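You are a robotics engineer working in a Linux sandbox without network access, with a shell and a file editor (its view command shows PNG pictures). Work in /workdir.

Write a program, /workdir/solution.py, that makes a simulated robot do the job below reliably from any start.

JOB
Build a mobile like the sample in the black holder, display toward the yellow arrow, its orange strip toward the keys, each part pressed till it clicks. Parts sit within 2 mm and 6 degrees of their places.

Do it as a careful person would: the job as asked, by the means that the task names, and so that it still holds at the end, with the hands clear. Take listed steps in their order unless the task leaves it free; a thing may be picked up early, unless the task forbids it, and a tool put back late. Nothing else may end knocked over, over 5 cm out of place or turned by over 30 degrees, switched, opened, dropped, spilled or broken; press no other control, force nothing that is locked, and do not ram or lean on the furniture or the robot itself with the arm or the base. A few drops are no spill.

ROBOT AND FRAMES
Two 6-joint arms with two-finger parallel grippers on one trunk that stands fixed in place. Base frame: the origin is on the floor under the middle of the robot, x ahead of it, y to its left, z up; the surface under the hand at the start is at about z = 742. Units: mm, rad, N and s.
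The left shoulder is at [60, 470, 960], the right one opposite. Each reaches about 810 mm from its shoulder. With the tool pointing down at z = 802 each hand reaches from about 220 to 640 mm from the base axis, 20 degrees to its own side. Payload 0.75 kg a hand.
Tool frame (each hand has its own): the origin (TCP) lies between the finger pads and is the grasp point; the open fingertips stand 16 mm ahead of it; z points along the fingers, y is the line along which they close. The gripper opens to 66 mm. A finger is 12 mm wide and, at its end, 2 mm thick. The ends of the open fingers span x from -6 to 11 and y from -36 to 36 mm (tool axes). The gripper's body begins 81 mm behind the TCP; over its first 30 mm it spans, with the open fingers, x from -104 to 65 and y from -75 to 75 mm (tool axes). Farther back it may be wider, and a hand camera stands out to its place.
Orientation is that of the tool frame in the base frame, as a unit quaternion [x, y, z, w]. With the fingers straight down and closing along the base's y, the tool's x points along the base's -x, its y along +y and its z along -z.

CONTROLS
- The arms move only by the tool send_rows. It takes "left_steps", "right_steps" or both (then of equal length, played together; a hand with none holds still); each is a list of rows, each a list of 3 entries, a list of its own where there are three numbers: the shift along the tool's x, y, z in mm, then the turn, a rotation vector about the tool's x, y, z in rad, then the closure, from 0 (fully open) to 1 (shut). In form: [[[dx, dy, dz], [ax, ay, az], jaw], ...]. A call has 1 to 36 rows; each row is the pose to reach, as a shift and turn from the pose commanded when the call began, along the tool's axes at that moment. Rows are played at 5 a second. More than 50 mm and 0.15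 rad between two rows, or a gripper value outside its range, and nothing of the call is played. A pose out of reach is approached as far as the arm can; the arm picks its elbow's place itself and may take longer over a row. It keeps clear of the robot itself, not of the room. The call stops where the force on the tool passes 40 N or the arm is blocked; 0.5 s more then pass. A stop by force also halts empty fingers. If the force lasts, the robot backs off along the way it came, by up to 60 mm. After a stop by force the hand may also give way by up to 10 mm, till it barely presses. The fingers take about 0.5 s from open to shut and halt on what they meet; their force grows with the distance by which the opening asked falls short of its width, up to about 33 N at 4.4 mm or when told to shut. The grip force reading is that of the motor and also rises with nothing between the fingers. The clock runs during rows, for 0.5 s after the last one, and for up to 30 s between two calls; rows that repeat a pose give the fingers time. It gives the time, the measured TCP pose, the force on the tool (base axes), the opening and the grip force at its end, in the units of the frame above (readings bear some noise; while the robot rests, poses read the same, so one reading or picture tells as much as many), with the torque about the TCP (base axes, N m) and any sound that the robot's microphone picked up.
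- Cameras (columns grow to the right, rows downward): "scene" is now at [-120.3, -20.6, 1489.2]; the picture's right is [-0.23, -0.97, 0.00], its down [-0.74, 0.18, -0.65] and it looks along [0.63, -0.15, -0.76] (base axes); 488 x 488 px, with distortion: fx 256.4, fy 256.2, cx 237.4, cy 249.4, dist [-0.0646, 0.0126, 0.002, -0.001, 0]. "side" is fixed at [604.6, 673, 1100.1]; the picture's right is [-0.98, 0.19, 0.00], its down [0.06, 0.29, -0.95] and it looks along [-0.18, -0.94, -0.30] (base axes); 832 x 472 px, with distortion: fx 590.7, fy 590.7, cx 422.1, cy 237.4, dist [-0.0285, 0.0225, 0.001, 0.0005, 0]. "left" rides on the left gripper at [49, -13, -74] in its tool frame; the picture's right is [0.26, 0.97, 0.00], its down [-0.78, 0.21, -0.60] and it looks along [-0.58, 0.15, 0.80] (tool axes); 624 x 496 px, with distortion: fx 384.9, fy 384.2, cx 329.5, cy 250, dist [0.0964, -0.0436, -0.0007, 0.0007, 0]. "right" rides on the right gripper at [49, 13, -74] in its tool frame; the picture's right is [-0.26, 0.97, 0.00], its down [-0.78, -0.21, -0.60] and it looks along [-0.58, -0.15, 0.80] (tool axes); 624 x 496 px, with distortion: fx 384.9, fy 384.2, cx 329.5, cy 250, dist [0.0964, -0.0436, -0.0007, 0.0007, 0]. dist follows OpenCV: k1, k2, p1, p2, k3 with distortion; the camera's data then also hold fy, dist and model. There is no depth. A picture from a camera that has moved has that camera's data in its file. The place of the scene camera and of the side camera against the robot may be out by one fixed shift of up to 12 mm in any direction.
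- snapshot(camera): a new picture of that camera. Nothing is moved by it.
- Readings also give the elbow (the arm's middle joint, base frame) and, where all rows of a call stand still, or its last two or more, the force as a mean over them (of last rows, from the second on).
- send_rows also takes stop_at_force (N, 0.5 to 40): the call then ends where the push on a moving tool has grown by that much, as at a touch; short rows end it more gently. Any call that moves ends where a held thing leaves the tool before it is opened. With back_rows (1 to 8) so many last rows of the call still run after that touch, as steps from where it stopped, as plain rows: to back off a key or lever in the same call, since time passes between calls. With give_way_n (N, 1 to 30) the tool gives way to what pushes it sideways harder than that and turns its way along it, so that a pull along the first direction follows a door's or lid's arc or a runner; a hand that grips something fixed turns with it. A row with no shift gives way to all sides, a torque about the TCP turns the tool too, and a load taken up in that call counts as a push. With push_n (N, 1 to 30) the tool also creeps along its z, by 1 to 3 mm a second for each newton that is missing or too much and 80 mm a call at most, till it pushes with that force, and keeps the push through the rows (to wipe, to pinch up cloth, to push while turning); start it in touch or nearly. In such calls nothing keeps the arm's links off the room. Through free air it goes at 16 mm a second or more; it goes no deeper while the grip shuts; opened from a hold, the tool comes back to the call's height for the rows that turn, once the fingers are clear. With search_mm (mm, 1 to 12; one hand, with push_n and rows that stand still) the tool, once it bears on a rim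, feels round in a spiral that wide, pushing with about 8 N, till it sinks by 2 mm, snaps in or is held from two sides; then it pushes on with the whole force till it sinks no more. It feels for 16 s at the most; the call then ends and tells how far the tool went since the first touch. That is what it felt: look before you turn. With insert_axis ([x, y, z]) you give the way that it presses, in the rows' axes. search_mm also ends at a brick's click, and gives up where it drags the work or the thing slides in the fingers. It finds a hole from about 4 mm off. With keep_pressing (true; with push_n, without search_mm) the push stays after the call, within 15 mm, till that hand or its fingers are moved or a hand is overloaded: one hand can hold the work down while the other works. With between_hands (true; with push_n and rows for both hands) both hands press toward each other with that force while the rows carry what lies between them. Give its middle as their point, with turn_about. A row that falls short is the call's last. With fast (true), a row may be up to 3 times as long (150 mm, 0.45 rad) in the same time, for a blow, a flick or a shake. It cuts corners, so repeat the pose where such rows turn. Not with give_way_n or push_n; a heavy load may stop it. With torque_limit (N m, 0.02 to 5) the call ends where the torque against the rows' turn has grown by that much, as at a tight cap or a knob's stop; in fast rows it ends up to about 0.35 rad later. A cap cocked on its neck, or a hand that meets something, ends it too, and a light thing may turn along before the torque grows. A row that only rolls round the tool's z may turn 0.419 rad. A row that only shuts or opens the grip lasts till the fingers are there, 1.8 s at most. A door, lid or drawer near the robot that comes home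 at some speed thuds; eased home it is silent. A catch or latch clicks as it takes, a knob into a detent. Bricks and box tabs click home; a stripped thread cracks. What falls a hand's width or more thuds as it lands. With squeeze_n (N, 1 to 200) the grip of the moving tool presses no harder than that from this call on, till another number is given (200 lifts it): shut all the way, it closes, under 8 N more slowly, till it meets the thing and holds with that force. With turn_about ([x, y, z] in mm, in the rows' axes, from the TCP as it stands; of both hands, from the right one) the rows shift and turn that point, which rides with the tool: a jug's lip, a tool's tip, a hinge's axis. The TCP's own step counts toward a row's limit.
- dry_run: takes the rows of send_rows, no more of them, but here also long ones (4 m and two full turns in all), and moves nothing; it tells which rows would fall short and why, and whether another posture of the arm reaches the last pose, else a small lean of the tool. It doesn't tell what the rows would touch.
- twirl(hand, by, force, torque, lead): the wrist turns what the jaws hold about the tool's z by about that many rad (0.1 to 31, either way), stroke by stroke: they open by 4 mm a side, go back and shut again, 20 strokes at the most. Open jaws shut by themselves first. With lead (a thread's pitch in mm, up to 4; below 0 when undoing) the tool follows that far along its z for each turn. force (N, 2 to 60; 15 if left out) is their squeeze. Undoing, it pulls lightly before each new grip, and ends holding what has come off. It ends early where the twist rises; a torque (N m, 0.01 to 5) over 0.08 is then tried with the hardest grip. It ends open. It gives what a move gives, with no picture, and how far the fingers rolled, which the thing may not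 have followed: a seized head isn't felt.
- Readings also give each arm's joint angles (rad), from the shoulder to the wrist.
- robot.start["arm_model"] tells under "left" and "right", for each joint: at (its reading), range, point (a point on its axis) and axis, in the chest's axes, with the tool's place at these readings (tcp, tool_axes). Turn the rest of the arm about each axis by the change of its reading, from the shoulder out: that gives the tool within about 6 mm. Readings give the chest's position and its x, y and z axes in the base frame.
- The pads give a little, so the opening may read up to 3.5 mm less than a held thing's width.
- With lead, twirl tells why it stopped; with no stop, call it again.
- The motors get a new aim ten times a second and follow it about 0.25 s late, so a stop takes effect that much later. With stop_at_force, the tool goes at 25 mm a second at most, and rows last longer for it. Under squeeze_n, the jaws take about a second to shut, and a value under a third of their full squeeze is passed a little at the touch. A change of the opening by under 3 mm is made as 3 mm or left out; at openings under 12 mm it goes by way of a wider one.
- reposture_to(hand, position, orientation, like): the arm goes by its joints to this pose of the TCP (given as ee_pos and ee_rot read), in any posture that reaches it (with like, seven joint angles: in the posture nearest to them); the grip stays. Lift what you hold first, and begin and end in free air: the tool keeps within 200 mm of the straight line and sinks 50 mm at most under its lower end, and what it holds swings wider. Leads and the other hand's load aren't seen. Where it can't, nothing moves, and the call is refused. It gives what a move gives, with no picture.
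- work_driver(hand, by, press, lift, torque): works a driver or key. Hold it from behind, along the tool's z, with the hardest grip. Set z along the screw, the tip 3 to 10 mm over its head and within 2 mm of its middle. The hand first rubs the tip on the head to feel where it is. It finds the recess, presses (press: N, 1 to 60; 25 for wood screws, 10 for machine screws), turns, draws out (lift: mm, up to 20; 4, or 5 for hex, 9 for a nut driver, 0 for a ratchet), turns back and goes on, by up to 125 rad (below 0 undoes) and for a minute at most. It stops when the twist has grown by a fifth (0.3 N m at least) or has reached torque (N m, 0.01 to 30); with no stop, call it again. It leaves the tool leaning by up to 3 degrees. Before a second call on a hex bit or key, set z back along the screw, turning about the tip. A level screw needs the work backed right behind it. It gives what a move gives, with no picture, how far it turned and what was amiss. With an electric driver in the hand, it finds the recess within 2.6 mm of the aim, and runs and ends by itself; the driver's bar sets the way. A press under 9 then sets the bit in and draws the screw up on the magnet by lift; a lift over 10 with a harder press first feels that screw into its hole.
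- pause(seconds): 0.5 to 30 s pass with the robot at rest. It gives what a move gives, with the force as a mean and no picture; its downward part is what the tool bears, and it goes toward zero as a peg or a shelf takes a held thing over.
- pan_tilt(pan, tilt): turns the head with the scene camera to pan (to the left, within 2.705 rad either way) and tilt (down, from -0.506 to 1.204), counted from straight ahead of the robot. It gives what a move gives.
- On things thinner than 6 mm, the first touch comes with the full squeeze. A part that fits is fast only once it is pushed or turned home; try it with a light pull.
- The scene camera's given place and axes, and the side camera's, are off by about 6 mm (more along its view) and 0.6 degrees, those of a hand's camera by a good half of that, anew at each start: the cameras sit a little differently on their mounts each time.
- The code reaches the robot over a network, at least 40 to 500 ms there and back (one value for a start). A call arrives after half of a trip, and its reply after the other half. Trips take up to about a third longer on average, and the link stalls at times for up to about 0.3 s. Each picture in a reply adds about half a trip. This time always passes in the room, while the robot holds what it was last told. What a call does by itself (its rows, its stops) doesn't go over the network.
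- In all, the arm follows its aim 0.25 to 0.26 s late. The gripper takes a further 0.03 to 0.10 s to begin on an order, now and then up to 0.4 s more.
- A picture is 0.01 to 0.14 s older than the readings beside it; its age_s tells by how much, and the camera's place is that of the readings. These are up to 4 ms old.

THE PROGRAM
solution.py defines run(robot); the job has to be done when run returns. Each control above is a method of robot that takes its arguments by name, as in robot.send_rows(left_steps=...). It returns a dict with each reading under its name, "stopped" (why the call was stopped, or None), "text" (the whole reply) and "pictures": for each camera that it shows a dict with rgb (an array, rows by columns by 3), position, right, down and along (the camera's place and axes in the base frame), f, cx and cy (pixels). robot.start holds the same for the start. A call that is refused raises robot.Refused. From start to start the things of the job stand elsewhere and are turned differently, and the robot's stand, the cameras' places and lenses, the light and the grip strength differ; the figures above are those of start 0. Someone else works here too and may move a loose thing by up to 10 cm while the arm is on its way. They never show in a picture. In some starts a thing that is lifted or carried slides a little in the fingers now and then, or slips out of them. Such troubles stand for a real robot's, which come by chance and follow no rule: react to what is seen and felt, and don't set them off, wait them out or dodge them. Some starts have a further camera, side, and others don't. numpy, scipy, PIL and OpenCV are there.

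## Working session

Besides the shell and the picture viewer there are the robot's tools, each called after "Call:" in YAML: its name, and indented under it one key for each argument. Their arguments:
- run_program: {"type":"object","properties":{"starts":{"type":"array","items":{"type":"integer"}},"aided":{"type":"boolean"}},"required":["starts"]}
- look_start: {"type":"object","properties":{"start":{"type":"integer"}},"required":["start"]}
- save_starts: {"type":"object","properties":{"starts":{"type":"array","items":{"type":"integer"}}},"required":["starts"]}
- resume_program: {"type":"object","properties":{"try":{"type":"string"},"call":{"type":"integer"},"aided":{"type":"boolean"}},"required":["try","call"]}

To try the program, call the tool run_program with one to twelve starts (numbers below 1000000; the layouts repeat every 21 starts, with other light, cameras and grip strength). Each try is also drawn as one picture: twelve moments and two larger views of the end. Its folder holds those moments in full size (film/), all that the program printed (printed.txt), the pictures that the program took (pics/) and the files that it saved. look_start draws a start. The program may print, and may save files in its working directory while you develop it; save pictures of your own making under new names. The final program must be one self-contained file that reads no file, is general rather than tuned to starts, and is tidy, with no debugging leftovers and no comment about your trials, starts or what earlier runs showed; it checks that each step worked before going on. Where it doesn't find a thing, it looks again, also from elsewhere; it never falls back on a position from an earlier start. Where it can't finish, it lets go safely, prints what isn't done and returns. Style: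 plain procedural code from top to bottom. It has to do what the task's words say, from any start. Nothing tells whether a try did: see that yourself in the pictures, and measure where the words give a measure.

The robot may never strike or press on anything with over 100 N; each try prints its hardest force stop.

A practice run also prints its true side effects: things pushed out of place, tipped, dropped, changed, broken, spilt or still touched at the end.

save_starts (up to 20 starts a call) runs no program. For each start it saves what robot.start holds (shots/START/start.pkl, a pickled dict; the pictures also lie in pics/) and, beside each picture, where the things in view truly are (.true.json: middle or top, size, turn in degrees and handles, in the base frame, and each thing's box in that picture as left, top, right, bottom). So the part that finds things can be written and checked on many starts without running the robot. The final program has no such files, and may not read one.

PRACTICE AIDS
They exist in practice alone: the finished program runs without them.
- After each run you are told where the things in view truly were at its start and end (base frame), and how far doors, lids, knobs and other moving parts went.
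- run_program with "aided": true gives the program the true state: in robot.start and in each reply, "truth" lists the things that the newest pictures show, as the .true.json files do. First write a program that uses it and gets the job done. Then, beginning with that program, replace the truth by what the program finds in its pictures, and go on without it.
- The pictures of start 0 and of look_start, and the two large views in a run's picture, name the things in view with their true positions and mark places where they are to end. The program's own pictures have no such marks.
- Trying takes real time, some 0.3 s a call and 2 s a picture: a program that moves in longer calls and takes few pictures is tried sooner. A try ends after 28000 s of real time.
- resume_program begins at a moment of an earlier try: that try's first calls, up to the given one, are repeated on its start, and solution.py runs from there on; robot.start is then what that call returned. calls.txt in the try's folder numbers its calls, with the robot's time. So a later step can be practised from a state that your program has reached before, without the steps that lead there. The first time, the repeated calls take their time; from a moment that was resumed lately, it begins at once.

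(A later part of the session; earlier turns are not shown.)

```bash
cd /workdir && sed -n 940,1340p solution.py
```

```text
    if fit.share > 0.8:
        job.sightings.append(new_sighting(view, fit, "fingers", None))
        calibrate(job)


def sight_load(job, view):
    """Measure how the held part sits in the fingers, and take it out of the picture."""
    arm, load = view.arm, view.arm.load
    if load.part.kind == "cap":
        tool = true_tool(arm, view.joints)
        match = seek_cap(view, tool @ load.pose, load.part.name)
        pose, load.sure = np.linalg.inv(tool) @ match.pose, convinces(view, match, 0.75)
    else:
        edges, plain = model_for(job, view, load.part)
        fit = fit_edges(plain, edges, np.linalg.inv(true_mount(arm)) @ load.pose,
                        (2, 2, 2, 0.05, 0.05, 0.05), (4, 3, 2, 1, 1))
        pose, load.sure = fit and true_mount(arm) @ fit.pose, fit and fit.share > LEAST_SHARE[load.part.kind] - 0.1
    if load.sure:
        load.pose = pose
    mask_out(view, part_points(load.part, load.pose, -0.2, 1.2))


def on_bench(job, point):
    """Whether a point lies where loose parts can be."""
    if not job.holder.place:
        return True
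    x, y, _ = moved(np.linalg.inv(pose_of(job.holder.place)), point)
    return abs(x) < MAT_SIDE + 110 and MAT_FRONT - 20 < y < BACK_WALL and point[0] > 150


def floor_at(job, pose):
    """The height above the mat of what lies under this pose: the mat itself or the bare table beside it."""
    beside = job.holder.place and abs(step_between(pose_of(job.holder.place), pose)[0]) > MAT_SIDE
    return -MAT_THICKNESS if beside else 0.0


def blocked(job, view, point):
    """Whether furniture lies between the camera and the point."""
    return gap(np.linspace(point, true_camera(view)[:3, 3], 30), furniture(job, with_walls=False)) < 3


def cap_in_sight(view, part, pose):
    pose = np.linalg.inv(true_camera(view)) @ pose
    return np.linalg.norm(pose[:3, 3]) < 350 and in_sight(view, part_points(part, pose, 1)).all()


def cap_evidence(view, pose, seat, match):
    """A matched cap as equations for the pose, in the camera's frame, of the thing that has it at this seat."""
    points = np.array([(x, y, CAP_SIZE[2]) for x in (-4, 4) for y in (-3, 3)] * 2)
    normals = np.repeat(np.eye(2), 4, axis=0)
    pixels, slopes = pixel_slopes(view, pose, points + seat, normals)
    target = project(view, moved(np.linalg.inv(true_camera(view)) @ match.pose, points))
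    return np.c_[slopes, ((target - pixels) * normals).sum(1)]


def joint_fit(pose, evidence):
    return Record(pose=pose, evidence=np.linalg.qr(np.vstack(evidence), mode="r")[:6])


def find_phone(job, view):
    """A fit of the body in the holder, by its own marks and those of the parts seated on it, or None."""
    body, camera = pose_of(job.parts["body"].place), true_camera(view)
    plain = in_sight(without_glare(view), moved(np.linalg.inv(camera) @ body, SEATED_SCREEN[:, :3]))
    edges = np.vstack([EDGES["body"], SEATED_SCREEN[plain & job.parts["display"].seated]])
    points = moved(body, edges[:, :3])
    rays = (camera[:3, 3] - points) / (camera[2, 3] - points[:, 2:])
    boxes = obstacles(job, job.holder)
    edges = edges[np.all([gaps(points + rise * rays, boxes) > 0.7 for rise in (1, 3, 5, 7, 9)], axis=0)]
    pose, evidence = np.linalg.inv(camera) @ body, []
    fit = fit_edges(view, edges, pose, CLOSE_PLAY, (2, 1, 1)) if len(edges) else None
    if fit and fit.share > 0.8:
        pose, evidence = fit.pose, [fit.evidence]
    for key, seat in KEY_PLACES.items():
        guess = camera @ pose @ frame(seat)
        if job.parts[key].seated and cap_in_sight(view, job.parts[key], guess):
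            match = fit_cap(view, guess, key)
            if match.score > 0.88:
                evidence.append(cap_evidence(view, pose, seat, match))
                job.parts[key].seen = view
    return joint_fit(pose, evidence) if evidence else None


def may_be_keypad(job, pose):
    """The body's empty keypad and orange strip can pass for a display that is turned round."""
    body = job.parts["body"]
    if not body.place:
        return True
    offset = step_between(pose_of(body.place), pose)
    return np.hypot(*offset[:2]) < 20 and abs(offset[5]) > 2.7


def may_lie_at(job, view, part, pose):
    """Whether a large part can lie and be seen in this pose. Only one that was lost can be tilted."""
    level = pose[2, 2] > (0.85 if part.name in job.lost_at else 0.97)
    return (level and on_bench(job, pose[:3, 3]) and not blocked(job, view, pose[:3, 3])
            and not (part.kind == "display" and may_be_keypad(job, pose)))


def search_part(job, view, part, centre, size):
    """Search a square of the mat for one of the large parts."""
    camera, (edges, view) = true_camera(view), model_for(job, view, part)
    heights = (-10, 0, 10, 22) if part.name in job.lost_at else (0,)
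    if len(sightings_of(job, view.arm)) < 3:
        heights = (-20, 0, 20)
    guesses = [search_edges(view, edges, centre + Z * height, size) for height in heights]
    fits = [fit_edges(view, edges, np.linalg.inv(camera) @ guess, LOOSE_PLAY, (8, 4, 2, 1, 1)) for guess in guesses]
    least = LEAST_SHARE[part.kind]
    fits = [fit for fit in fits if fit and fit.share > least and fit.seen > least * (0.65 if part.place else 0.88)]
    fits = [fit for fit in fits if may_lie_at(job, view, part, camera @ fit.pose)]
    return max(fits, key=lambda fit: fit.seen, default=None)


def find_large(job, view, part):
    """A fit of the holder or of the loose body, display or cover in this picture, or None."""
    camera, (edges, plain) = true_camera(view), model_for(job, view, part)
    if not part.place:
        ray = camera[:3, :3] @ CLEAR_RAY
        level = job.mat_z + REST_HEIGHT * (part.kind == "display")
        return search_part(job, view, part, camera[:3, 3] + ray * (level - camera[2, 3]) / ray[2], 500)
    guess = np.linalg.inv(camera) @ pose_of(part.place)
    if in_sight(plain, moved(guess, edges[:, :3])).mean() < 0.45:
        return None
    fit = fit_edges(plain, edges, guess, CLOSE_PLAY, (3, 2, 1, 1))
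    if fit and fit.share > LEAST_SHARE[part.kind]:
        return fit
    return search_part(job, view, part, part.place.numbers[:3], 260)


def mat_spots(job, view, but=()):
    """Poses on the mat where the picture shows something like a keycap, apart from all known parts but these."""
    known = [part_points(part, pose_of(part.place)) for part in job.parts.values()
             if part.place and part.name not in but]
    taken = furniture(job)
    if job.holder.place:
        known += [moved(pose_of(job.holder.place), lattice((-450, MAT_FRONT - 60, 0), (450, MAT_FRONT, 0), (2, 2, 1)))]
        taken += part_boxes(job.holder)
    return [raised(spot, floor_at(job, spot)) for spot in cap_spots(view, job.mat_z, known) for point in [spot[:3, 3]]
            if distance(spot, true_camera(view)) < 350 and on_bench(job, point) and not blocked(job, view, point)
            and gap(point + 4 * Z, taken) > 0]


def holder_spots(job, view):
    """Poses on the holder and the phone where something has come to lie since the overview, if this is its like."""
    before, spots = job.overview, []
    if before and before.arm is view.arm and abs(before.joints - view.joints).max() < 0.03:
        body = pose_of(job.parts["body"].place)
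        floors = obstacles(job) + [box(body, (-25, -59, 0), (25, 7, 9.2))]
        for patch in changes(before, view, body @ frame(Z * 12), (105, 185)):
            ray = along_rays(view, patch[:3, 3], job.mat_z + np.arange(45, 3.2, -0.25)[:, None])
            middle = ray[np.argmax(np.r_[gaps(ray[:-1], floors) < 3.3, True])]
            spots.append(frame(middle - 3.3 * Z, Z * yaw_of(patch)))
    return spots


def find_caps(job, view, caps):
    """Fits of those of these keycaps that can be read in this picture, by key."""
    camera, matches = true_camera(view), {}
    for part in caps:
        if part.place and cap_in_sight(view, part, pose_of(part.place)):
            match = seek_cap(view, pose_of(part.place), part.name)
            if convinces(view, match, 0.85):
                matches[part.name] = match
    open_keys = [part.name for part in caps if part.name not in matches]
    seats = [seat_of(job, part) for part in caps if part.name in open_keys and part.name in job.lost_at
             and job.parts["body"].seated and cap_in_sight(view, part, seat_of(job, part))]
    for spot in mat_spots(job, view, open_keys) + holder_spots(job, view) + seats if open_keys else []:
        match = read_cap(view, spot[:3, 3])
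        if match.key in open_keys and convinces(view, match, 0.89):
            matches[match.key] = match
    poses = {key: np.linalg.inv(camera) @ match.pose for key, match in matches.items()}
    return {key: joint_fit(pose, [cap_evidence(view, pose, 0, matches[key])]) for key, pose in poses.items()}


def place_seen(job, view, fit, part):
    """A new place for a part that this fit shows: on the mat, on the display's rest, or wherever it has fallen."""
    pose = true_camera(view) @ fit.pose
    height = pose[2, 3] - job.mat_z
    if part.name in job.lost_at and (height > 2.5 or pose[2, 2] < 0.999):
        return new_place(job, pose, None)
    on_rest = part.kind == "display" and (not job.rest or height > REST_HEIGHT / 2)
    return new_place(job, pose, REST_HEIGHT if on_rest else floor_at(job, pose))


def observe(job, arm):
    """Take a picture and enter what it shows into the map; a part that lies elsewhere now gets a new place."""
    view, body = look(job, arm), job.parts["body"]
    if arm.load:
        sight_load(job, view)
    elif arm.width > OPEN - 1 and sum(one.arm is arm and not one.place for one in job.sightings) < 2:
        sight_fingers(job, view)
    loose = [part for part in job.parts.values() if not part.seated and (part.place or not arm.load)]
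    found = [(part, find_large(job, view, part)) for part in loose if part.kind != "cap"]
    if body.seated:
        found += [(body, find_phone(job, view))]
    elif not body.place or body.place.height == 0:
        found += [(job.holder, find_large(job, view, job.holder))]
    if len(sightings_of(job, arm)) >= 2:
        caps = find_caps(job, view, [part for part in loose if part.kind == "cap"])
        found += [(job.parts[key], fit) for key, fit in caps.items()]
    entries = [(part, fit, new_sighting(view, fit, part.kind, part.place or place_seen(job, view, fit, part)))
               for part, fit in found if fit]
    job.sightings += [sighting for _, _, sighting in entries]
    calibrate(job, 5 if len(sightings_of(job, arm)) < 25 else 2)
    strays = [entry for entry in entries if entry[2].misfit > 9 and not entry[0].seated]
    for part, fit, sighting in strays:
        sighting.place = place_seen(job, view, fit, part)
    if strays:
        calibrate(job)
    for part, _, sighting in entries:
        if sighting.misfit > 9:
            job.sightings = [one for one in job.sightings if one is not sighting]
        else:
            part.place, part.seen = sighting.place, view
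            job.rest = part.place if part.place.height == REST_HEIGHT else job.rest
    return view


def view_joints(job, arm, point, reach, novelty=0.0):
    """Joint readings for a steep look at the point from reach mm, or None.

    With novelty, wrist postures that the calibration has not seen yet are preferred.
    """
    known = np.array([one.joints for one in sightings_of(job, arm)] + [np.full(6, 9.0)])
    boxes, choices = furniture(job), []
    for heading in np.radians(np.arange(0, 360, 15)):
        for lean in np.radians((-10, 5, 18, 32)):
            tool = tool_pose(point, heading, lean, moved(true_mount(arm), CLEAR_RAY * reach))
            joints = joints_for(arm, tool)
            points = hand_points(tool, OPEN)
            room = min(gap(points, boxes), points[:, 2].min() - job.mat_z)
            if within_range(joints) and joints[2] > 0.45 and room > 40:
                fresh = np.linalg.norm((known - joints) * (1, 1, 1, 2, 2, 0.7), axis=1).min()
                cost = 3 * (lean - 0.3) ** 2 + 0.1 * abs(joints - arm.joints).max() - novelty * min(fresh, 1.5)
                choices.append((cost, joints))
    return min(choices, key=lambda choice: choice[0])[1] if choices else None


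def look_at(job, arm, point, reach, novelty=0.0):
    joints = view_joints(job, arm, point, reach, novelty)
    if joints is None:
        return None
    go_to(job, arm, joints)
    return observe(job, arm)


def nearest_arm(job, point):
    return min(job.arms.values(), key=lambda arm: np.linalg.norm(np.subtract(SHOULDER[arm.hand], point)))


def working_arm(job):
    return min(job.arms.values(), key=lambda arm: abs(tool_now(arm)[1, 3]))


def find_holder(job):
    for x, y in ((450, 0), (450, -70), (430, 70), (520, 0), (370, 0), (450, -150), (430, 150)):
        for arm in job.arms.values():
            look_at(job, arm, (x, y, job.mat_z), 340, 0.5)
            if job.holder.place:
                return
    raise Trouble("the holder was not found")


def calibrate_arm(job, arm):
    """Look at the holder and its surroundings in varied postures."""
    for reach in (320, 300, 260, 230, 200, 280, 250, 300):
        look_at(job, arm, job.holder.place.numbers[:3], reach, 1.0)
        if len({one.joints.tobytes() for one in sightings_of(job, arm)}) >= 5:
            return
    raise Trouble(f"the {arm.hand} camera did not see enough to calibrate its arm")


def survey(job, about):
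    """Look over the mat, nearest to the given point first and three times at most, and yield each view."""
    grid = moved(pose_of(job.holder.place),
                 [(x, y, 0) for x in np.arange(-460, 461, 40) for y in np.arange(-180, 301, 40)])
    grid = grid[(grid[:, 0] > 200) & (gaps(grid, furniture(job)) > 10)]
    looks = np.zeros(len(grid))
    while looks.min() < 3:
        crossing = np.array([nearest_arm(job, point) is not working_arm(job) for point in grid])
        index = np.argmin(np.linalg.norm(grid - about, axis=1) + 150 * crossing + 1000 * looks)
        outward = (grid[index] - about) / max(np.linalg.norm(grid[index] - about), 100) * 50
        view = look_at(job, nearest_arm(job, grid[index]), grid[index] + outward, 290, 0.5)
        covered = np.arange(len(grid)) == index
        if view:
            camera = true_camera(view)
            covered |= np.all([in_sight(view, moved(np.linalg.inv(camera), grid + offset))
                               for offset in (25 * X, -25 * X, 25 * Y, -25 * Y)]
                              + [np.linalg.norm(grid - camera[:3, 3], axis=1) < 335], axis=0)
            yield view
        looks += covered


def find_parts(job):
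    for _ in survey(job, job.holder.place.numbers[:3]):
        if all(part.place for part in job.parts.values()):
            return


def worth_trying(job, spots):
    """The spots without those at which the fingers have failed time and again to get hold of anything."""
    return [spot for spot in spots if sum(distance(spot, blank) < 8 for blank in job.blanks) < 3]


def see_phone(job, part):
    """A view from above that shows the phone lying in the holder, as work on this part should have left it."""
    body = job.parts["body"]
    for reach, novelty in ((270, 0), (220, 1), (250, 1)):
        view = look_at(job, working_arm(job), body.place.numbers[:3], reach, novelty)
        if view and body.seen is view:
            return view
    body.seated, body.presses, job.overview = False, 0, None
    raise Trouble(f"the body has left its place during work on the {part.name}")


def review(job, part):
    """Check the phone, and keep the view without the loose parts as an overview to compare later ones with."""
    job.overview = see_phone(job, part)
    into_tool = np.linalg.inv(true_tool(job.overview.arm, job.overview.joints))
    for loose in job.parts.values():
        if loose.place and not loose.seated:
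            points = part_points(loose, pose_of(loose.place))[:, None] + lattice((-3, -3, 0), (3, 3, 0), (2, 2, 1))
            mask_out(job.overview, moved(into_tool, points.reshape(-1, 3)))


def search_near(job, part, about, radius=45):
    """Look closely at a pose on the mat. Gives the pose, turned like that one, of a keycap there that can't be read."""
    view = look_at(job, nearest_arm(job, about[:3, 3]), about[:3, 3], 180)
    spots = [spot for spot in mat_spots(job, view) if distance(spot, about) < radius] if view and not part.place else []
    spots = [spot @ frame(turn=Z * turn) for spot in worth_trying(job, spots) for turn in (0, np.pi)]
    return min(spots, key=lambda spot: distance(spot, about) - spot[:3, 0] @ about[:3, 0], default=None)


def search_holder(job, part, _):
    """Repeat the overview of the holder. Gives the pose of what has come to lie there."""
    if not job.overview:
        return None
    go_to(job, job.overview.arm, job.overview.joints)
    view = observe(job, job.overview.arm)
    if job.parts["body"].seen is not view:
        see_phone(job, part)
    return next(iter(worth_trying(job, holder_spots(job, view))), None)


def search_mat(job, part, about):
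    """Look over the mat till the part is found, or a keycap that can't be read. Gives the pose of that one."""
    for view in survey(job, about[:3, 3]):
        for spot in mat_spots(job, view) if part.kind == "cap" else []:
            stray = None if part.place else search_near(job, part, spot, 12)
            if stray is not None:
                return stray
        if part.place:
            break
    return None


# ---------------------------------------------------------------- choosing grips

GRIP_SPOTS = {"body": [(0, y, 1.8) for y in (0, -18, 18, -34, 34)], "display": [(0, 0, 0.6)], "cap": [(0, 0, 3.2)],
              "cover": [(0, y, 0.8) for y in (13.8, -10, 34, -30)]}
PRESS_SPOT = {"display": (0, 0, 4), "cap": (0, 0, 6.6), "cover": (0, 13.8, 5)}
DETOUR = 0.5
ROLL = np.radians(80)
MOST_PRESSES, PATIENCE = 3, 40
HEADINGS = np.arange(4) * np.pi / 2
LEANS = np.radians((-51, -48, -44, -38, -32, -26, -20, -14, -8, -3, 3, 8, 14, 20, 26, 32, 37, 41))
SKEWS, FINE_SKEWS = (0, -0.2, 0.2, -0.42, 0.42), np.linspace(-0.55, 0.55, 23)
TIGHT_GRIPS = [(FINE_SKEWS, (0, 0, 0), 11)] + [(FINE_SKEWS, (x, 0, z), 7) for z in (0, 1.7) for x in (0, -4, 4)]


def lowest_corner(lean):
    return TIP - X * np.sign(lean) * 5.85


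def tip_pose(point, heading, lean):
    """Tool pose with the fingertips' lowest corner at the point's height, their bearing part right over it."""
    inward = 5.85 * max(0.0, 1 - abs(lean) / 0.61)
    held = lowest_corner(lean) + X * np.sign(lean) * inward
    return tool_pose(np.add(point, Z * inward * np.sin(abs(lean))), heading, lean, held)


def grips(part, skews=(0.0,), shift=(0, 0, 0), spare=12):
    """Ways to hold a part: the tool's pose in the part's frame, the opening, and how much less sure the hold is.

    A skewed grip turns the part square as it shuts, or else holds it by two corners. The shift counts along the
    fingertips' edge, across it and up. After setbacks, chance has a say in the cost, so that other grips get tried.
    """
    width, length, _ = SIZES[part.kind]
    spots, chance = GRIP_SPOTS[part.kind], np.random.default_rng(part.setbacks)
    return [Record(tool=tip_pose(moved(frame(spot, Z * heading), shift), heading + skew, lean), heading=heading,
                   skew=skew, lean=lean, side=side, opening=min(OPEN, across + spare),
                   cost=2 * (lean - 0.1) ** 2 + 3 * abs(skew) + 0.012 * abs(spot[1] - spots[0][1])
                   + 0.3 * np.linalg.norm(shift) + 0.1 * (12 - spare) + chance.uniform(0, 0.5 * (part.setbacks % 8)))
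            for heading, side in zip(HEADINGS, (length, width) * 2) for skew in skews
            for across in [side / np.cos(skew) + 11.7 * np.tan(abs(skew))] if across < OPEN - 3.5
            for spot in spots for lean in LEANS]


def work_cost(job, arm, tool, opening, tall, low=None):
    """How awkward it is to work in this pose and above it; infinite where the arm or the fingers don't get there."""
    joints = joints_for(arm, tool)
    if not within_range(joints):
```

```bash
cd /workdir && sed -n 1340,1743p solution.py
```

```text
    if not within_range(joints):
        return np.inf
    above, points = joints_for(arm, hovering(tool)), hand_points(tool, opening)
    headroom, room = gap(points, tall), gap(points, low) if low else np.inf
    if not within_range(above) or headroom < 2.5 or room < 1 or points[:, 2].min() < job.mat_z + 0.3:
        return np.inf
    elbow, open_room = min(joints[2], above[2]), gap(hand_points(hovering(tool), OPEN), tall)
    return (4 * max(0, 0.95 - elbow) ** 2 + 15 * max(0, 0.45 - elbow) + 25 * max(0, joints[1] + 0.2)
            + max(0, 0.7 - joints[4]) ** 2 + 1 / room + (6 / headroom) ** 2 + 0.4 * max(0, 4 - open_room))


def ranked(options):
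    return sorted((option for option in options if option[0] < np.inf), key=lambda option: option[0])


def required(options, complaint):
    if not options:
        raise Trouble(complaint)
    return options


def opens_freely(tool, width, boxes):
    """Whether fingers that hold something this wide have room to let go of it."""
    return gap(hand_points(tool, width + 7), boxes) > 0.4


def seat_grips(job, part):
    """Cost, arm and grip of each way to hold the part in its seat, the best first; one that has to drop it is worse."""
    seat, tall, low = raised(seat_of(job, part), PROUD[part.kind]), furniture(job), obstacles(job, part)
    ways = []
    for grip in grips(part):
        if -0.5 < grip.lean < 0.67:
            tool = seat @ grip.tool
            cost = grip.cost + DETOUR * (not opens_freely(tool, grip.side - 1, low))
            ways += [(cost + work_cost(job, arm, tool, grip.opening, tall), arm, grip) for arm in job.arms.values()]
    return required(ranked(ways), f"no grip reaches the seat of the {part.name}")


def rolling_grips(job, part):
    """Cost, arm and grip of each way to hold a keycap with the fingers pointing far toward its y."""
    return [(grip.cost, arm, grip) for grip in grips(part) if grip.tool[1, 2] > 0.65 for arm in job.arms.values()]


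def taking(job, part, ways):
    """Those of these ways to hold the part that can take it from where it lies, with that cost added, the best first.

    Fingers that would brush a neighbour as they shut are a last resort.
    """
    pose, tall, low = pose_of(part.place), furniture(job), obstacles(job, part)
    ways = ranked((cost + work_cost(job, arm, pose @ grip.tool, grip.opening, tall, low), arm, grip)
                  for cost, arm, grip in ways)
    return ranked((cost + 3 * any(gap(hand_points(pose @ grip.tool, grip.opening - shut), low) < 0 for shut in (6, 12)),
                   arm, grip) for cost, arm, grip in ways)


def on_mat(job, points):
    """Whether these points lie well within the mat and ahead of the robot's deck."""
    x, y, _ = moved(np.linalg.inv(pose_of(job.holder.place)), points).T
    return abs(x).max() < 255 and y.min() > MAT_FRONT + 4 and points[:, 0].min() > 230


def free_spots(job, part, ends):
    """Cost and pose of free spots on the mat, first those where one of these ways to hold the part can take it."""
    tall, low, holder = furniture(job), obstacles(job, part), pose_of(job.holder.place)
    ends = {(arm.hand, grip.heading, grip.cost // 0.3): (cost, arm, grip) for cost, arm, grip in ends[::-1]}.values()
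    spots = []
    for x, y, yaw in np.random.default_rng(0).uniform((-220, -150, 0), (220, 130, 2 * np.pi), (8000, 3)):
        pose = holder @ frame((x, y, 0), Z * yaw)
        points = part_points(part, pose)
        room = gap(points, low + tall)
        if room > 10 and on_mat(job, points):
            onward = min(cost + work_cost(job, arm, pose @ grip.tool, grip.opening, tall, low)
                         for cost, arm, grip in ends)
            spots.append((min(onward, 9) + 3 / room + np.hypot(x, y) / 1000, pose))
        if len(spots) == 300:
            break
    return ranked(spots)


def pick_grips(job, part):
    """Cost, arm and grip of each way to pick the part up, the best first; in a tight spot, of less sure ways."""
    ways = []
    for choice in [(SKEWS,), *TIGHT_GRIPS]:
        more = [(grip.cost, arm, grip) for grip in grips(part, *choice) for arm in job.arms.values()]
        ways = ranked(ways + taking(job, part, more))
        if ways and ways[0][0] < 3:
            break
    return required(ways, f"no grip reaches the {part.name}")


def plan_move(job, part):
    """Arm and grip to pick the part up with, and whether they also serve at its seat."""
    tall, low = furniture(job), obstacles(job, part)
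    starts, ends = pick_grips(job, part), seat_grips(job, part)
    plans = [(*way, True) for way in taking(job, part, ends)]
    if not plans or plans[0][0] > starts[0][0] + ends[0][0] + DETOUR:
        spots = free_spots(job, part, ends)[:60]
        plans += [(cost + onward + work_cost(job, arm, spot @ grip.tool, grip.opening, tall, low) + DETOUR,
                   arm, grip, False) for cost, arm, grip in starts[:50] for onward, spot in spots]
    return ranked(plans + [(99, *starts[0][1:], False)])[0][1:]


# ---------------------------------------------------------------- handling

def hover(job, arm, tool):
    """Go above this tool pose and look."""
    go_to(job, arm, joints_for(arm, hovering(tool)))
    return observe(job, arm)


def look_closely(job, arm, part, tool):
    """Go above the part for a tool pose given in its frame. Tells whether it still lies where it was thought to."""
    expected = pose_of(part.place)
    above = hover(job, arm, expected @ tool)
    others = (look_at(job, arm, expected[:3, 3], reach, 0.5) for reach in (170, 230))
    if part.seen is not above and not any(view and part.seen is view for view in others):
        part.place, job.lost_at[part.name] = None, raised(expected, job.mat_z - expected[2, 3])
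        return False
    change = step_between(expected, pose_of(part.place))
    if np.linalg.norm(change[:3]) > 8 or np.linalg.norm(change[3:]) > 0.2:
        return False
    if part.seen is not above:
        go_to(job, arm, joints_for(arm, hovering(pose_of(part.place) @ tool)))
    return True


def unsettle(job, part):
    """A part that was touched may have shifted, so its next sighting starts afresh."""
    play = (0.7, 0.7, 0.15, 0.007) if part.seated else (100, 100, part.place.play[2], 1)
    part.place = new_place(job, pose_of(part.place), part.place.height, play)


def pick_up(job, part, arm, grip):
    """From above the part, grip it and lift it. A keycap that may be caught by its corners is squeezed lightly."""
    pose = pose_of(part.place)
    tool = pose @ grip.tool
    if gap(hand_points(tool, grip.opening), obstacles(job, part)) < 0.3:
        raise Trouble(f"something is in the fingers' way at the {part.name}")
    arm.jaw = 1 - grip.opening / OPEN
    move_to(job, arm, raised(tool, 9), rest=2)
    miss = lower(job, arm, tool, TIP, 1.0)
    unsettle(job, part)
    if miss[2] < -1.3 or np.hypot(*miss[:2]) > 2.5:
        raise Trouble(f"the fingers did not get down to the {part.name}")
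    held = np.linalg.inv(tool_now(arm)) @ pose
    held[1, 3] = 0.0
    arm.squeeze = LIGHT_SQUEEZE if part.kind == "cap" and abs(grip.skew) > 0.25 else FULL_SQUEEZE
    set_opening(job, arm, 0)
    if arm.width < EMPTY:
        raise Trouble(f"the fingers missed the {part.name}")
    turn = grip.skew if arm.width < grip.side + 0.7 else 0.0
    arm.load, part.place = Record(part=part, pose=held @ frame(turn=Z * turn), sure=False), None
    withdraw(job, arm)


def let_go(job, arm, height, height_play):
    """Open the fingers a little over the part, which then lies at this height above the mat, and rise."""
    load, opening = arm.load, min(OPEN, arm.width + 7)
    pose = tool_now(arm) @ load.pose
    set_opening(job, arm, opening)
    if arm.width < opening - 2:
        set_opening(job, arm, 0)
        raise Trouble(f"the fingers had no room to let go of the {load.part.name}")
    arm.load, load.part.place = None, new_place(job, pose, height, (100, 100, height_play, 1))
    withdraw(job, arm)


def touch_down(job, arm, tool, point, tolerance):
    """Lower a point of the tool till it bears lightly about where this pose has it."""
    lower(job, arm, raised(tool, -1), point, tolerance)
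    push(job, arm, point, (4,))


def put_aside(job, arm, onward=seat_grips):
    """Lay the held part on a free spot of the mat, where the onward grips can take it."""
    for _ in range(3):
        tall, low, held = furniture(job), obstacles(job), np.linalg.inv(arm.load.pose)
        spots = ranked((cost + work_cost(job, arm, raised(spot, 4) @ held, min(OPEN, arm.width + 14), tall, low), spot)
                       for cost, spot in free_spots(job, arm.load.part, onward(job, arm.load.part)))
        _, pose = required(spots, f"there is no free spot for the {arm.load.part.name}")[0]
        hover(job, arm, pose @ held)
        if gap(part_points(arm.load.part, pose), obstacles(job)) > 8:
            break
    tool, middle = pose @ np.linalg.inv(arm.load.pose), arm.load.pose[:3, 3]
    move_to(job, arm, raised(tool, 7))
    lower(job, arm, raised(tool, -0.5), middle, 3.0)
    let_go(job, arm, 0.0, 0.15)


def set_in(job, arm):
    """Lay the held part into its seat. Tells whether it got there; if not it is still held."""
    load, part, clicks = arm.load, arm.load.part, job.clicks
    hover(job, arm, seat_of(job, part) @ np.linalg.inv(load.pose))
    if not load.sure:
        return False
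    pose = raised(seat_of(job, part), PROUD[part.kind])
    tool, middle, boxes = pose @ np.linalg.inv(load.pose), load.pose[:3, 3], obstacles(job)
    fall = next((height for height in np.arange(0, 8, 0.25) if opens_freely(raised(tool, height), arm.width, boxes)), 8)
    move_to(job, arm, raised(tool, fall + 8))
    if fall:
        miss = lower(job, arm, raised(tool, fall), middle, 0.6)
    else:
        for _ in range(3):
            touch_down(job, arm, tool, middle, 0.8)
            slide(job, arm, tool, middle, 0.3)
            miss = miss_of(arm, tool, middle)
            if miss[2] > -2.6:
                break
    if part.kind != "body":
        unsettle(job, job.parts["body"])
    if job.clicks == clicks and (np.hypot(*miss[:2]) > 1.2 or miss[2] < -2.6 or (fall and miss[2] > 0.9)):
        withdraw(job, arm)
        return False
    let_go(job, arm, pose[2, 3] - job.mat_z, 0.3)
    part.presses = 0
    return True


def move_part(job, part):
    """Take a loose part to its seat, or to a spot where it can be gripped better."""
    if part.kind != "body" and part.setbacks:
        review(job, part)
    arm, grip, direct = plan_move(job, part)
    if not look_closely(job, arm, part, grip.tool):
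        return
    pick_up(job, part, arm, grip)
    if not direct:
        put_aside(job, arm)
    elif not any(set_in(job, arm) for _ in range(4)):
        raise Trouble(f"the {part.name} did not go into its seat")


def roll_over(job, part, pose):
    """Tip a keycap that does not show its legend onto its next face, or take it to where that can be done."""
    part.place, job.lost_at[part.name] = new_place(job, pose, None), raised(pose, job.mat_z - pose[2, 3])
    try:
        rolls = [way for way in taking(job, part, rolling_grips(job, part)) if way[0] < 5]
        _, arm, grip = (rolls or pick_grips(job, part))[0]
        go_to(job, arm, joints_for(arm, hovering(pose @ grip.tool)))
        pick_up(job, part, arm, grip)
        if rolls:
            arm.load.pose = arm.load.pose @ frame(Z * 3.2, X * ROLL) @ frame(Z * -6)
        put_aside(job, arm, rolling_grips)
        job.lost_at[part.name] = pose_of(part.place)
    except Trouble:
        job.blanks.append(pose)
        raise
    finally:
        part.place = None


def seek_part(job, part):
    """Look for a part that has no place. A keycap may have fallen onto the holder, or onto its side or face."""
    about = job.lost_at.get(part.name, pose_of(job.holder.place))
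    for search in (search_near, search_holder, search_mat) if part.kind == "cap" else (search_mat,):
        stray = search(job, part, about)
        if part.place:
            return
        if stray is not None:
            roll_over(job, part, stray)
            return
    part.effort += PATIENCE
    raise Trouble(f"the {part.name} is nowhere to be seen")


def in_seat(job, part):
    """Whether the part lies near enough to its seat to be eased in and pressed."""
    if not part.place:
        return False
    offset = step_between(seat_of(job, part), pose_of(part.place))
    return np.hypot(*offset[:2]) < 4 and abs(offset[2]) < 4 and abs(offset[5]) < 0.25


def press(job, part):
    """Press a part that lies in its seat till it clicks, with the corner of the shut fingertips."""
    seat, tall = seat_of(job, part), furniture(job)
    options = ranked((work_cost(job, arm, seat @ tool, OPEN, tall) + 2 * (lean - 0.1) ** 2
                      + 0.5 * abs(joints_for(arm, seat @ tool) - arm.joints).max(), arm, tool, lowest_corner(lean))
                     for arm in job.arms.values() for heading in HEADINGS for lean in LEANS if 0.1 < abs(lean) < 0.67
                     for tool in [tool_pose(PRESS_SPOT[part.kind], heading, lean, lowest_corner(lean))])
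    _, arm, tool, corner = required(options, f"no hand can press the {part.name}")[0]
    if not look_closely(job, arm, part, tool) or not in_seat(job, part):
        return
    pose, seat, clicks = pose_of(part.place), seat_of(job, part), job.clicks
    part.presses += 1
    arm.jaw = 1.0
    move_to(job, arm, raised(pose @ tool, 7), rest=3)
    touch_down(job, arm, pose @ tool, corner, 0.6)
    if np.hypot(*step_between(seat, pose)[:2]) > 0.6:
        slide(job, arm, seat @ np.linalg.inv(pose) @ tool_now(arm), corner, 0.35)
    else:
        slide(job, arm, seat @ tool, corner, 1.0)
    for forces in ((10, 16), (20, 24), (28, 32)):
        push(job, arm, corner, forces)
        if job.clicks > clicks:
            break
    unsettle(job, part)
    unsettle(job, job.parts["body"])
    withdraw(job, arm)


def check_body(job, body):
    """The body has no catch: it is home when it lies flat between the holder's brackets."""
    _, arm, grip = min(seat_grips(job, body), key=lambda way: distance(tool_now(way[1]), seat_of(job, body)))
    if look_closely(job, arm, body, grip.tool):
        offset = step_between(seat_of(job, body), pose_of(body.place))
        body.seated = np.hypot(*offset[:2]) < 1.5 and abs(offset[2]) < 1 and abs(offset[5]) < 0.025
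        body.presses = MOST_PRESSES


# ---------------------------------------------------------------- the job

# In this order all keycaps but the last two have two opposite sides free for the fingers.
STAGES = (["body"], ["display"], "call end 4 6 * # 1 3 7 9 5 0 2 8".split(), ["cover"])


def recover(job):
    """Get each hand empty and clear of the work, as it may not be after a step that went wrong."""
    for arm in job.arms.values():
        points = hand_points(tool_now(arm), arm.width)
        if min(points[:, 2].min() - job.mat_z, gap(points, obstacles(job) + [deck_box()])) < 12:
            if not arm.load and arm.width > EMPTY:
                set_opening(job, arm, arm.width + 4)
            withdraw(job, arm)
        if arm.load:
            put_aside(job, arm)


def next_step(job, part):
    if not part.place:
        seek_part(job, part)
    elif not in_seat(job, part) or part.presses >= MOST_PRESSES:
        move_part(job, part)
    elif part.kind == "body":
        check_body(job, part)
    else:
        press(job, part)


def attempt(job, part, step):
    """Take a step with the part, from empty hands. Tells whether something clicked."""
    clicks = job.clicks
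    try:
        recover(job)
        step(job, part)
    except Trouble as trouble:
        print(f"{part.name}: {trouble}")
        part.setbacks, part.effort = part.setbacks + 1, part.effort + 3
    return job.clicks > clicks


def caught_parts(job):
    return [part for part in job.parts.values() if part.seated and part.kind != "body"]


def mend(job):
    """A pop that no click has made up for means that a part has come loose: press those near it again."""
    suspects = [part for part in caught_parts(job) if part.kind != "display" or not job.parts["cover"].seated]
    for part in sorted(suspects, key=lambda part: distance(pose_of(part.place), job.popped_at))[:6]:
        if job.clicks - job.pops < len(caught_parts(job)):
            part.seated = False
            attempt(job, part, press)
            part.seated = in_seat(job, part)
    job.pops = job.clicks - len(caught_parts(job))


def next_part(job):
    """The part to work on: the first of the first stage that isn't complete. One that gives trouble has to wait."""
    for stage in STAGES:
        parts = [job.parts[name] for name in stage if not job.parts[name].seated]
        if parts:
            return min(parts, key=lambda part: part.effort // PATIENCE)
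    return None


def run(robot):
    job = Record(robot=robot, arms={hand: new_arm(robot.start, hand) for hand in SHOULDER}, places=[], sightings=[],
                 mat_z=MAT_Z, holder=new_part("holder"), parts={name: new_part(name) for name in SEATS}, rest=None,
                 overview=None, lost_at={}, blanks=[], clicks=0, pops=0, popped_at=np.eye(4))
    try:
        for arm in job.arms.values():
            anchor(job, arm)
        find_holder(job)
        for arm in job.arms.values():
            calibrate_arm(job, arm)
        find_parts(job)
        while part := next_part(job):
            if part.effort > 3 * PATIENCE:
                raise Trouble(f"the {part.name} could not be fitted")
            part.effort += 1
            if attempt(job, part, next_step) and in_seat(job, part):
                part.seated = True
            if part.seated:
                mend(job)
                attempt(job, part, review)
    except Trouble as trouble:
        missing = ", ".join(part.name for part in job.parts.values() if not part.seated)
        print(f"Stopped: {trouble}. Not fitted: {missing}")
    try:
        recover(job)
        for arm in job.arms.values():
            park(job, arm)
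    except Trouble as trouble:
        print(f"The hands are not clear: {trouble}")
```

```bash
cd /workdir && cp solution.py final_037.py
```

```text
(no output)
```

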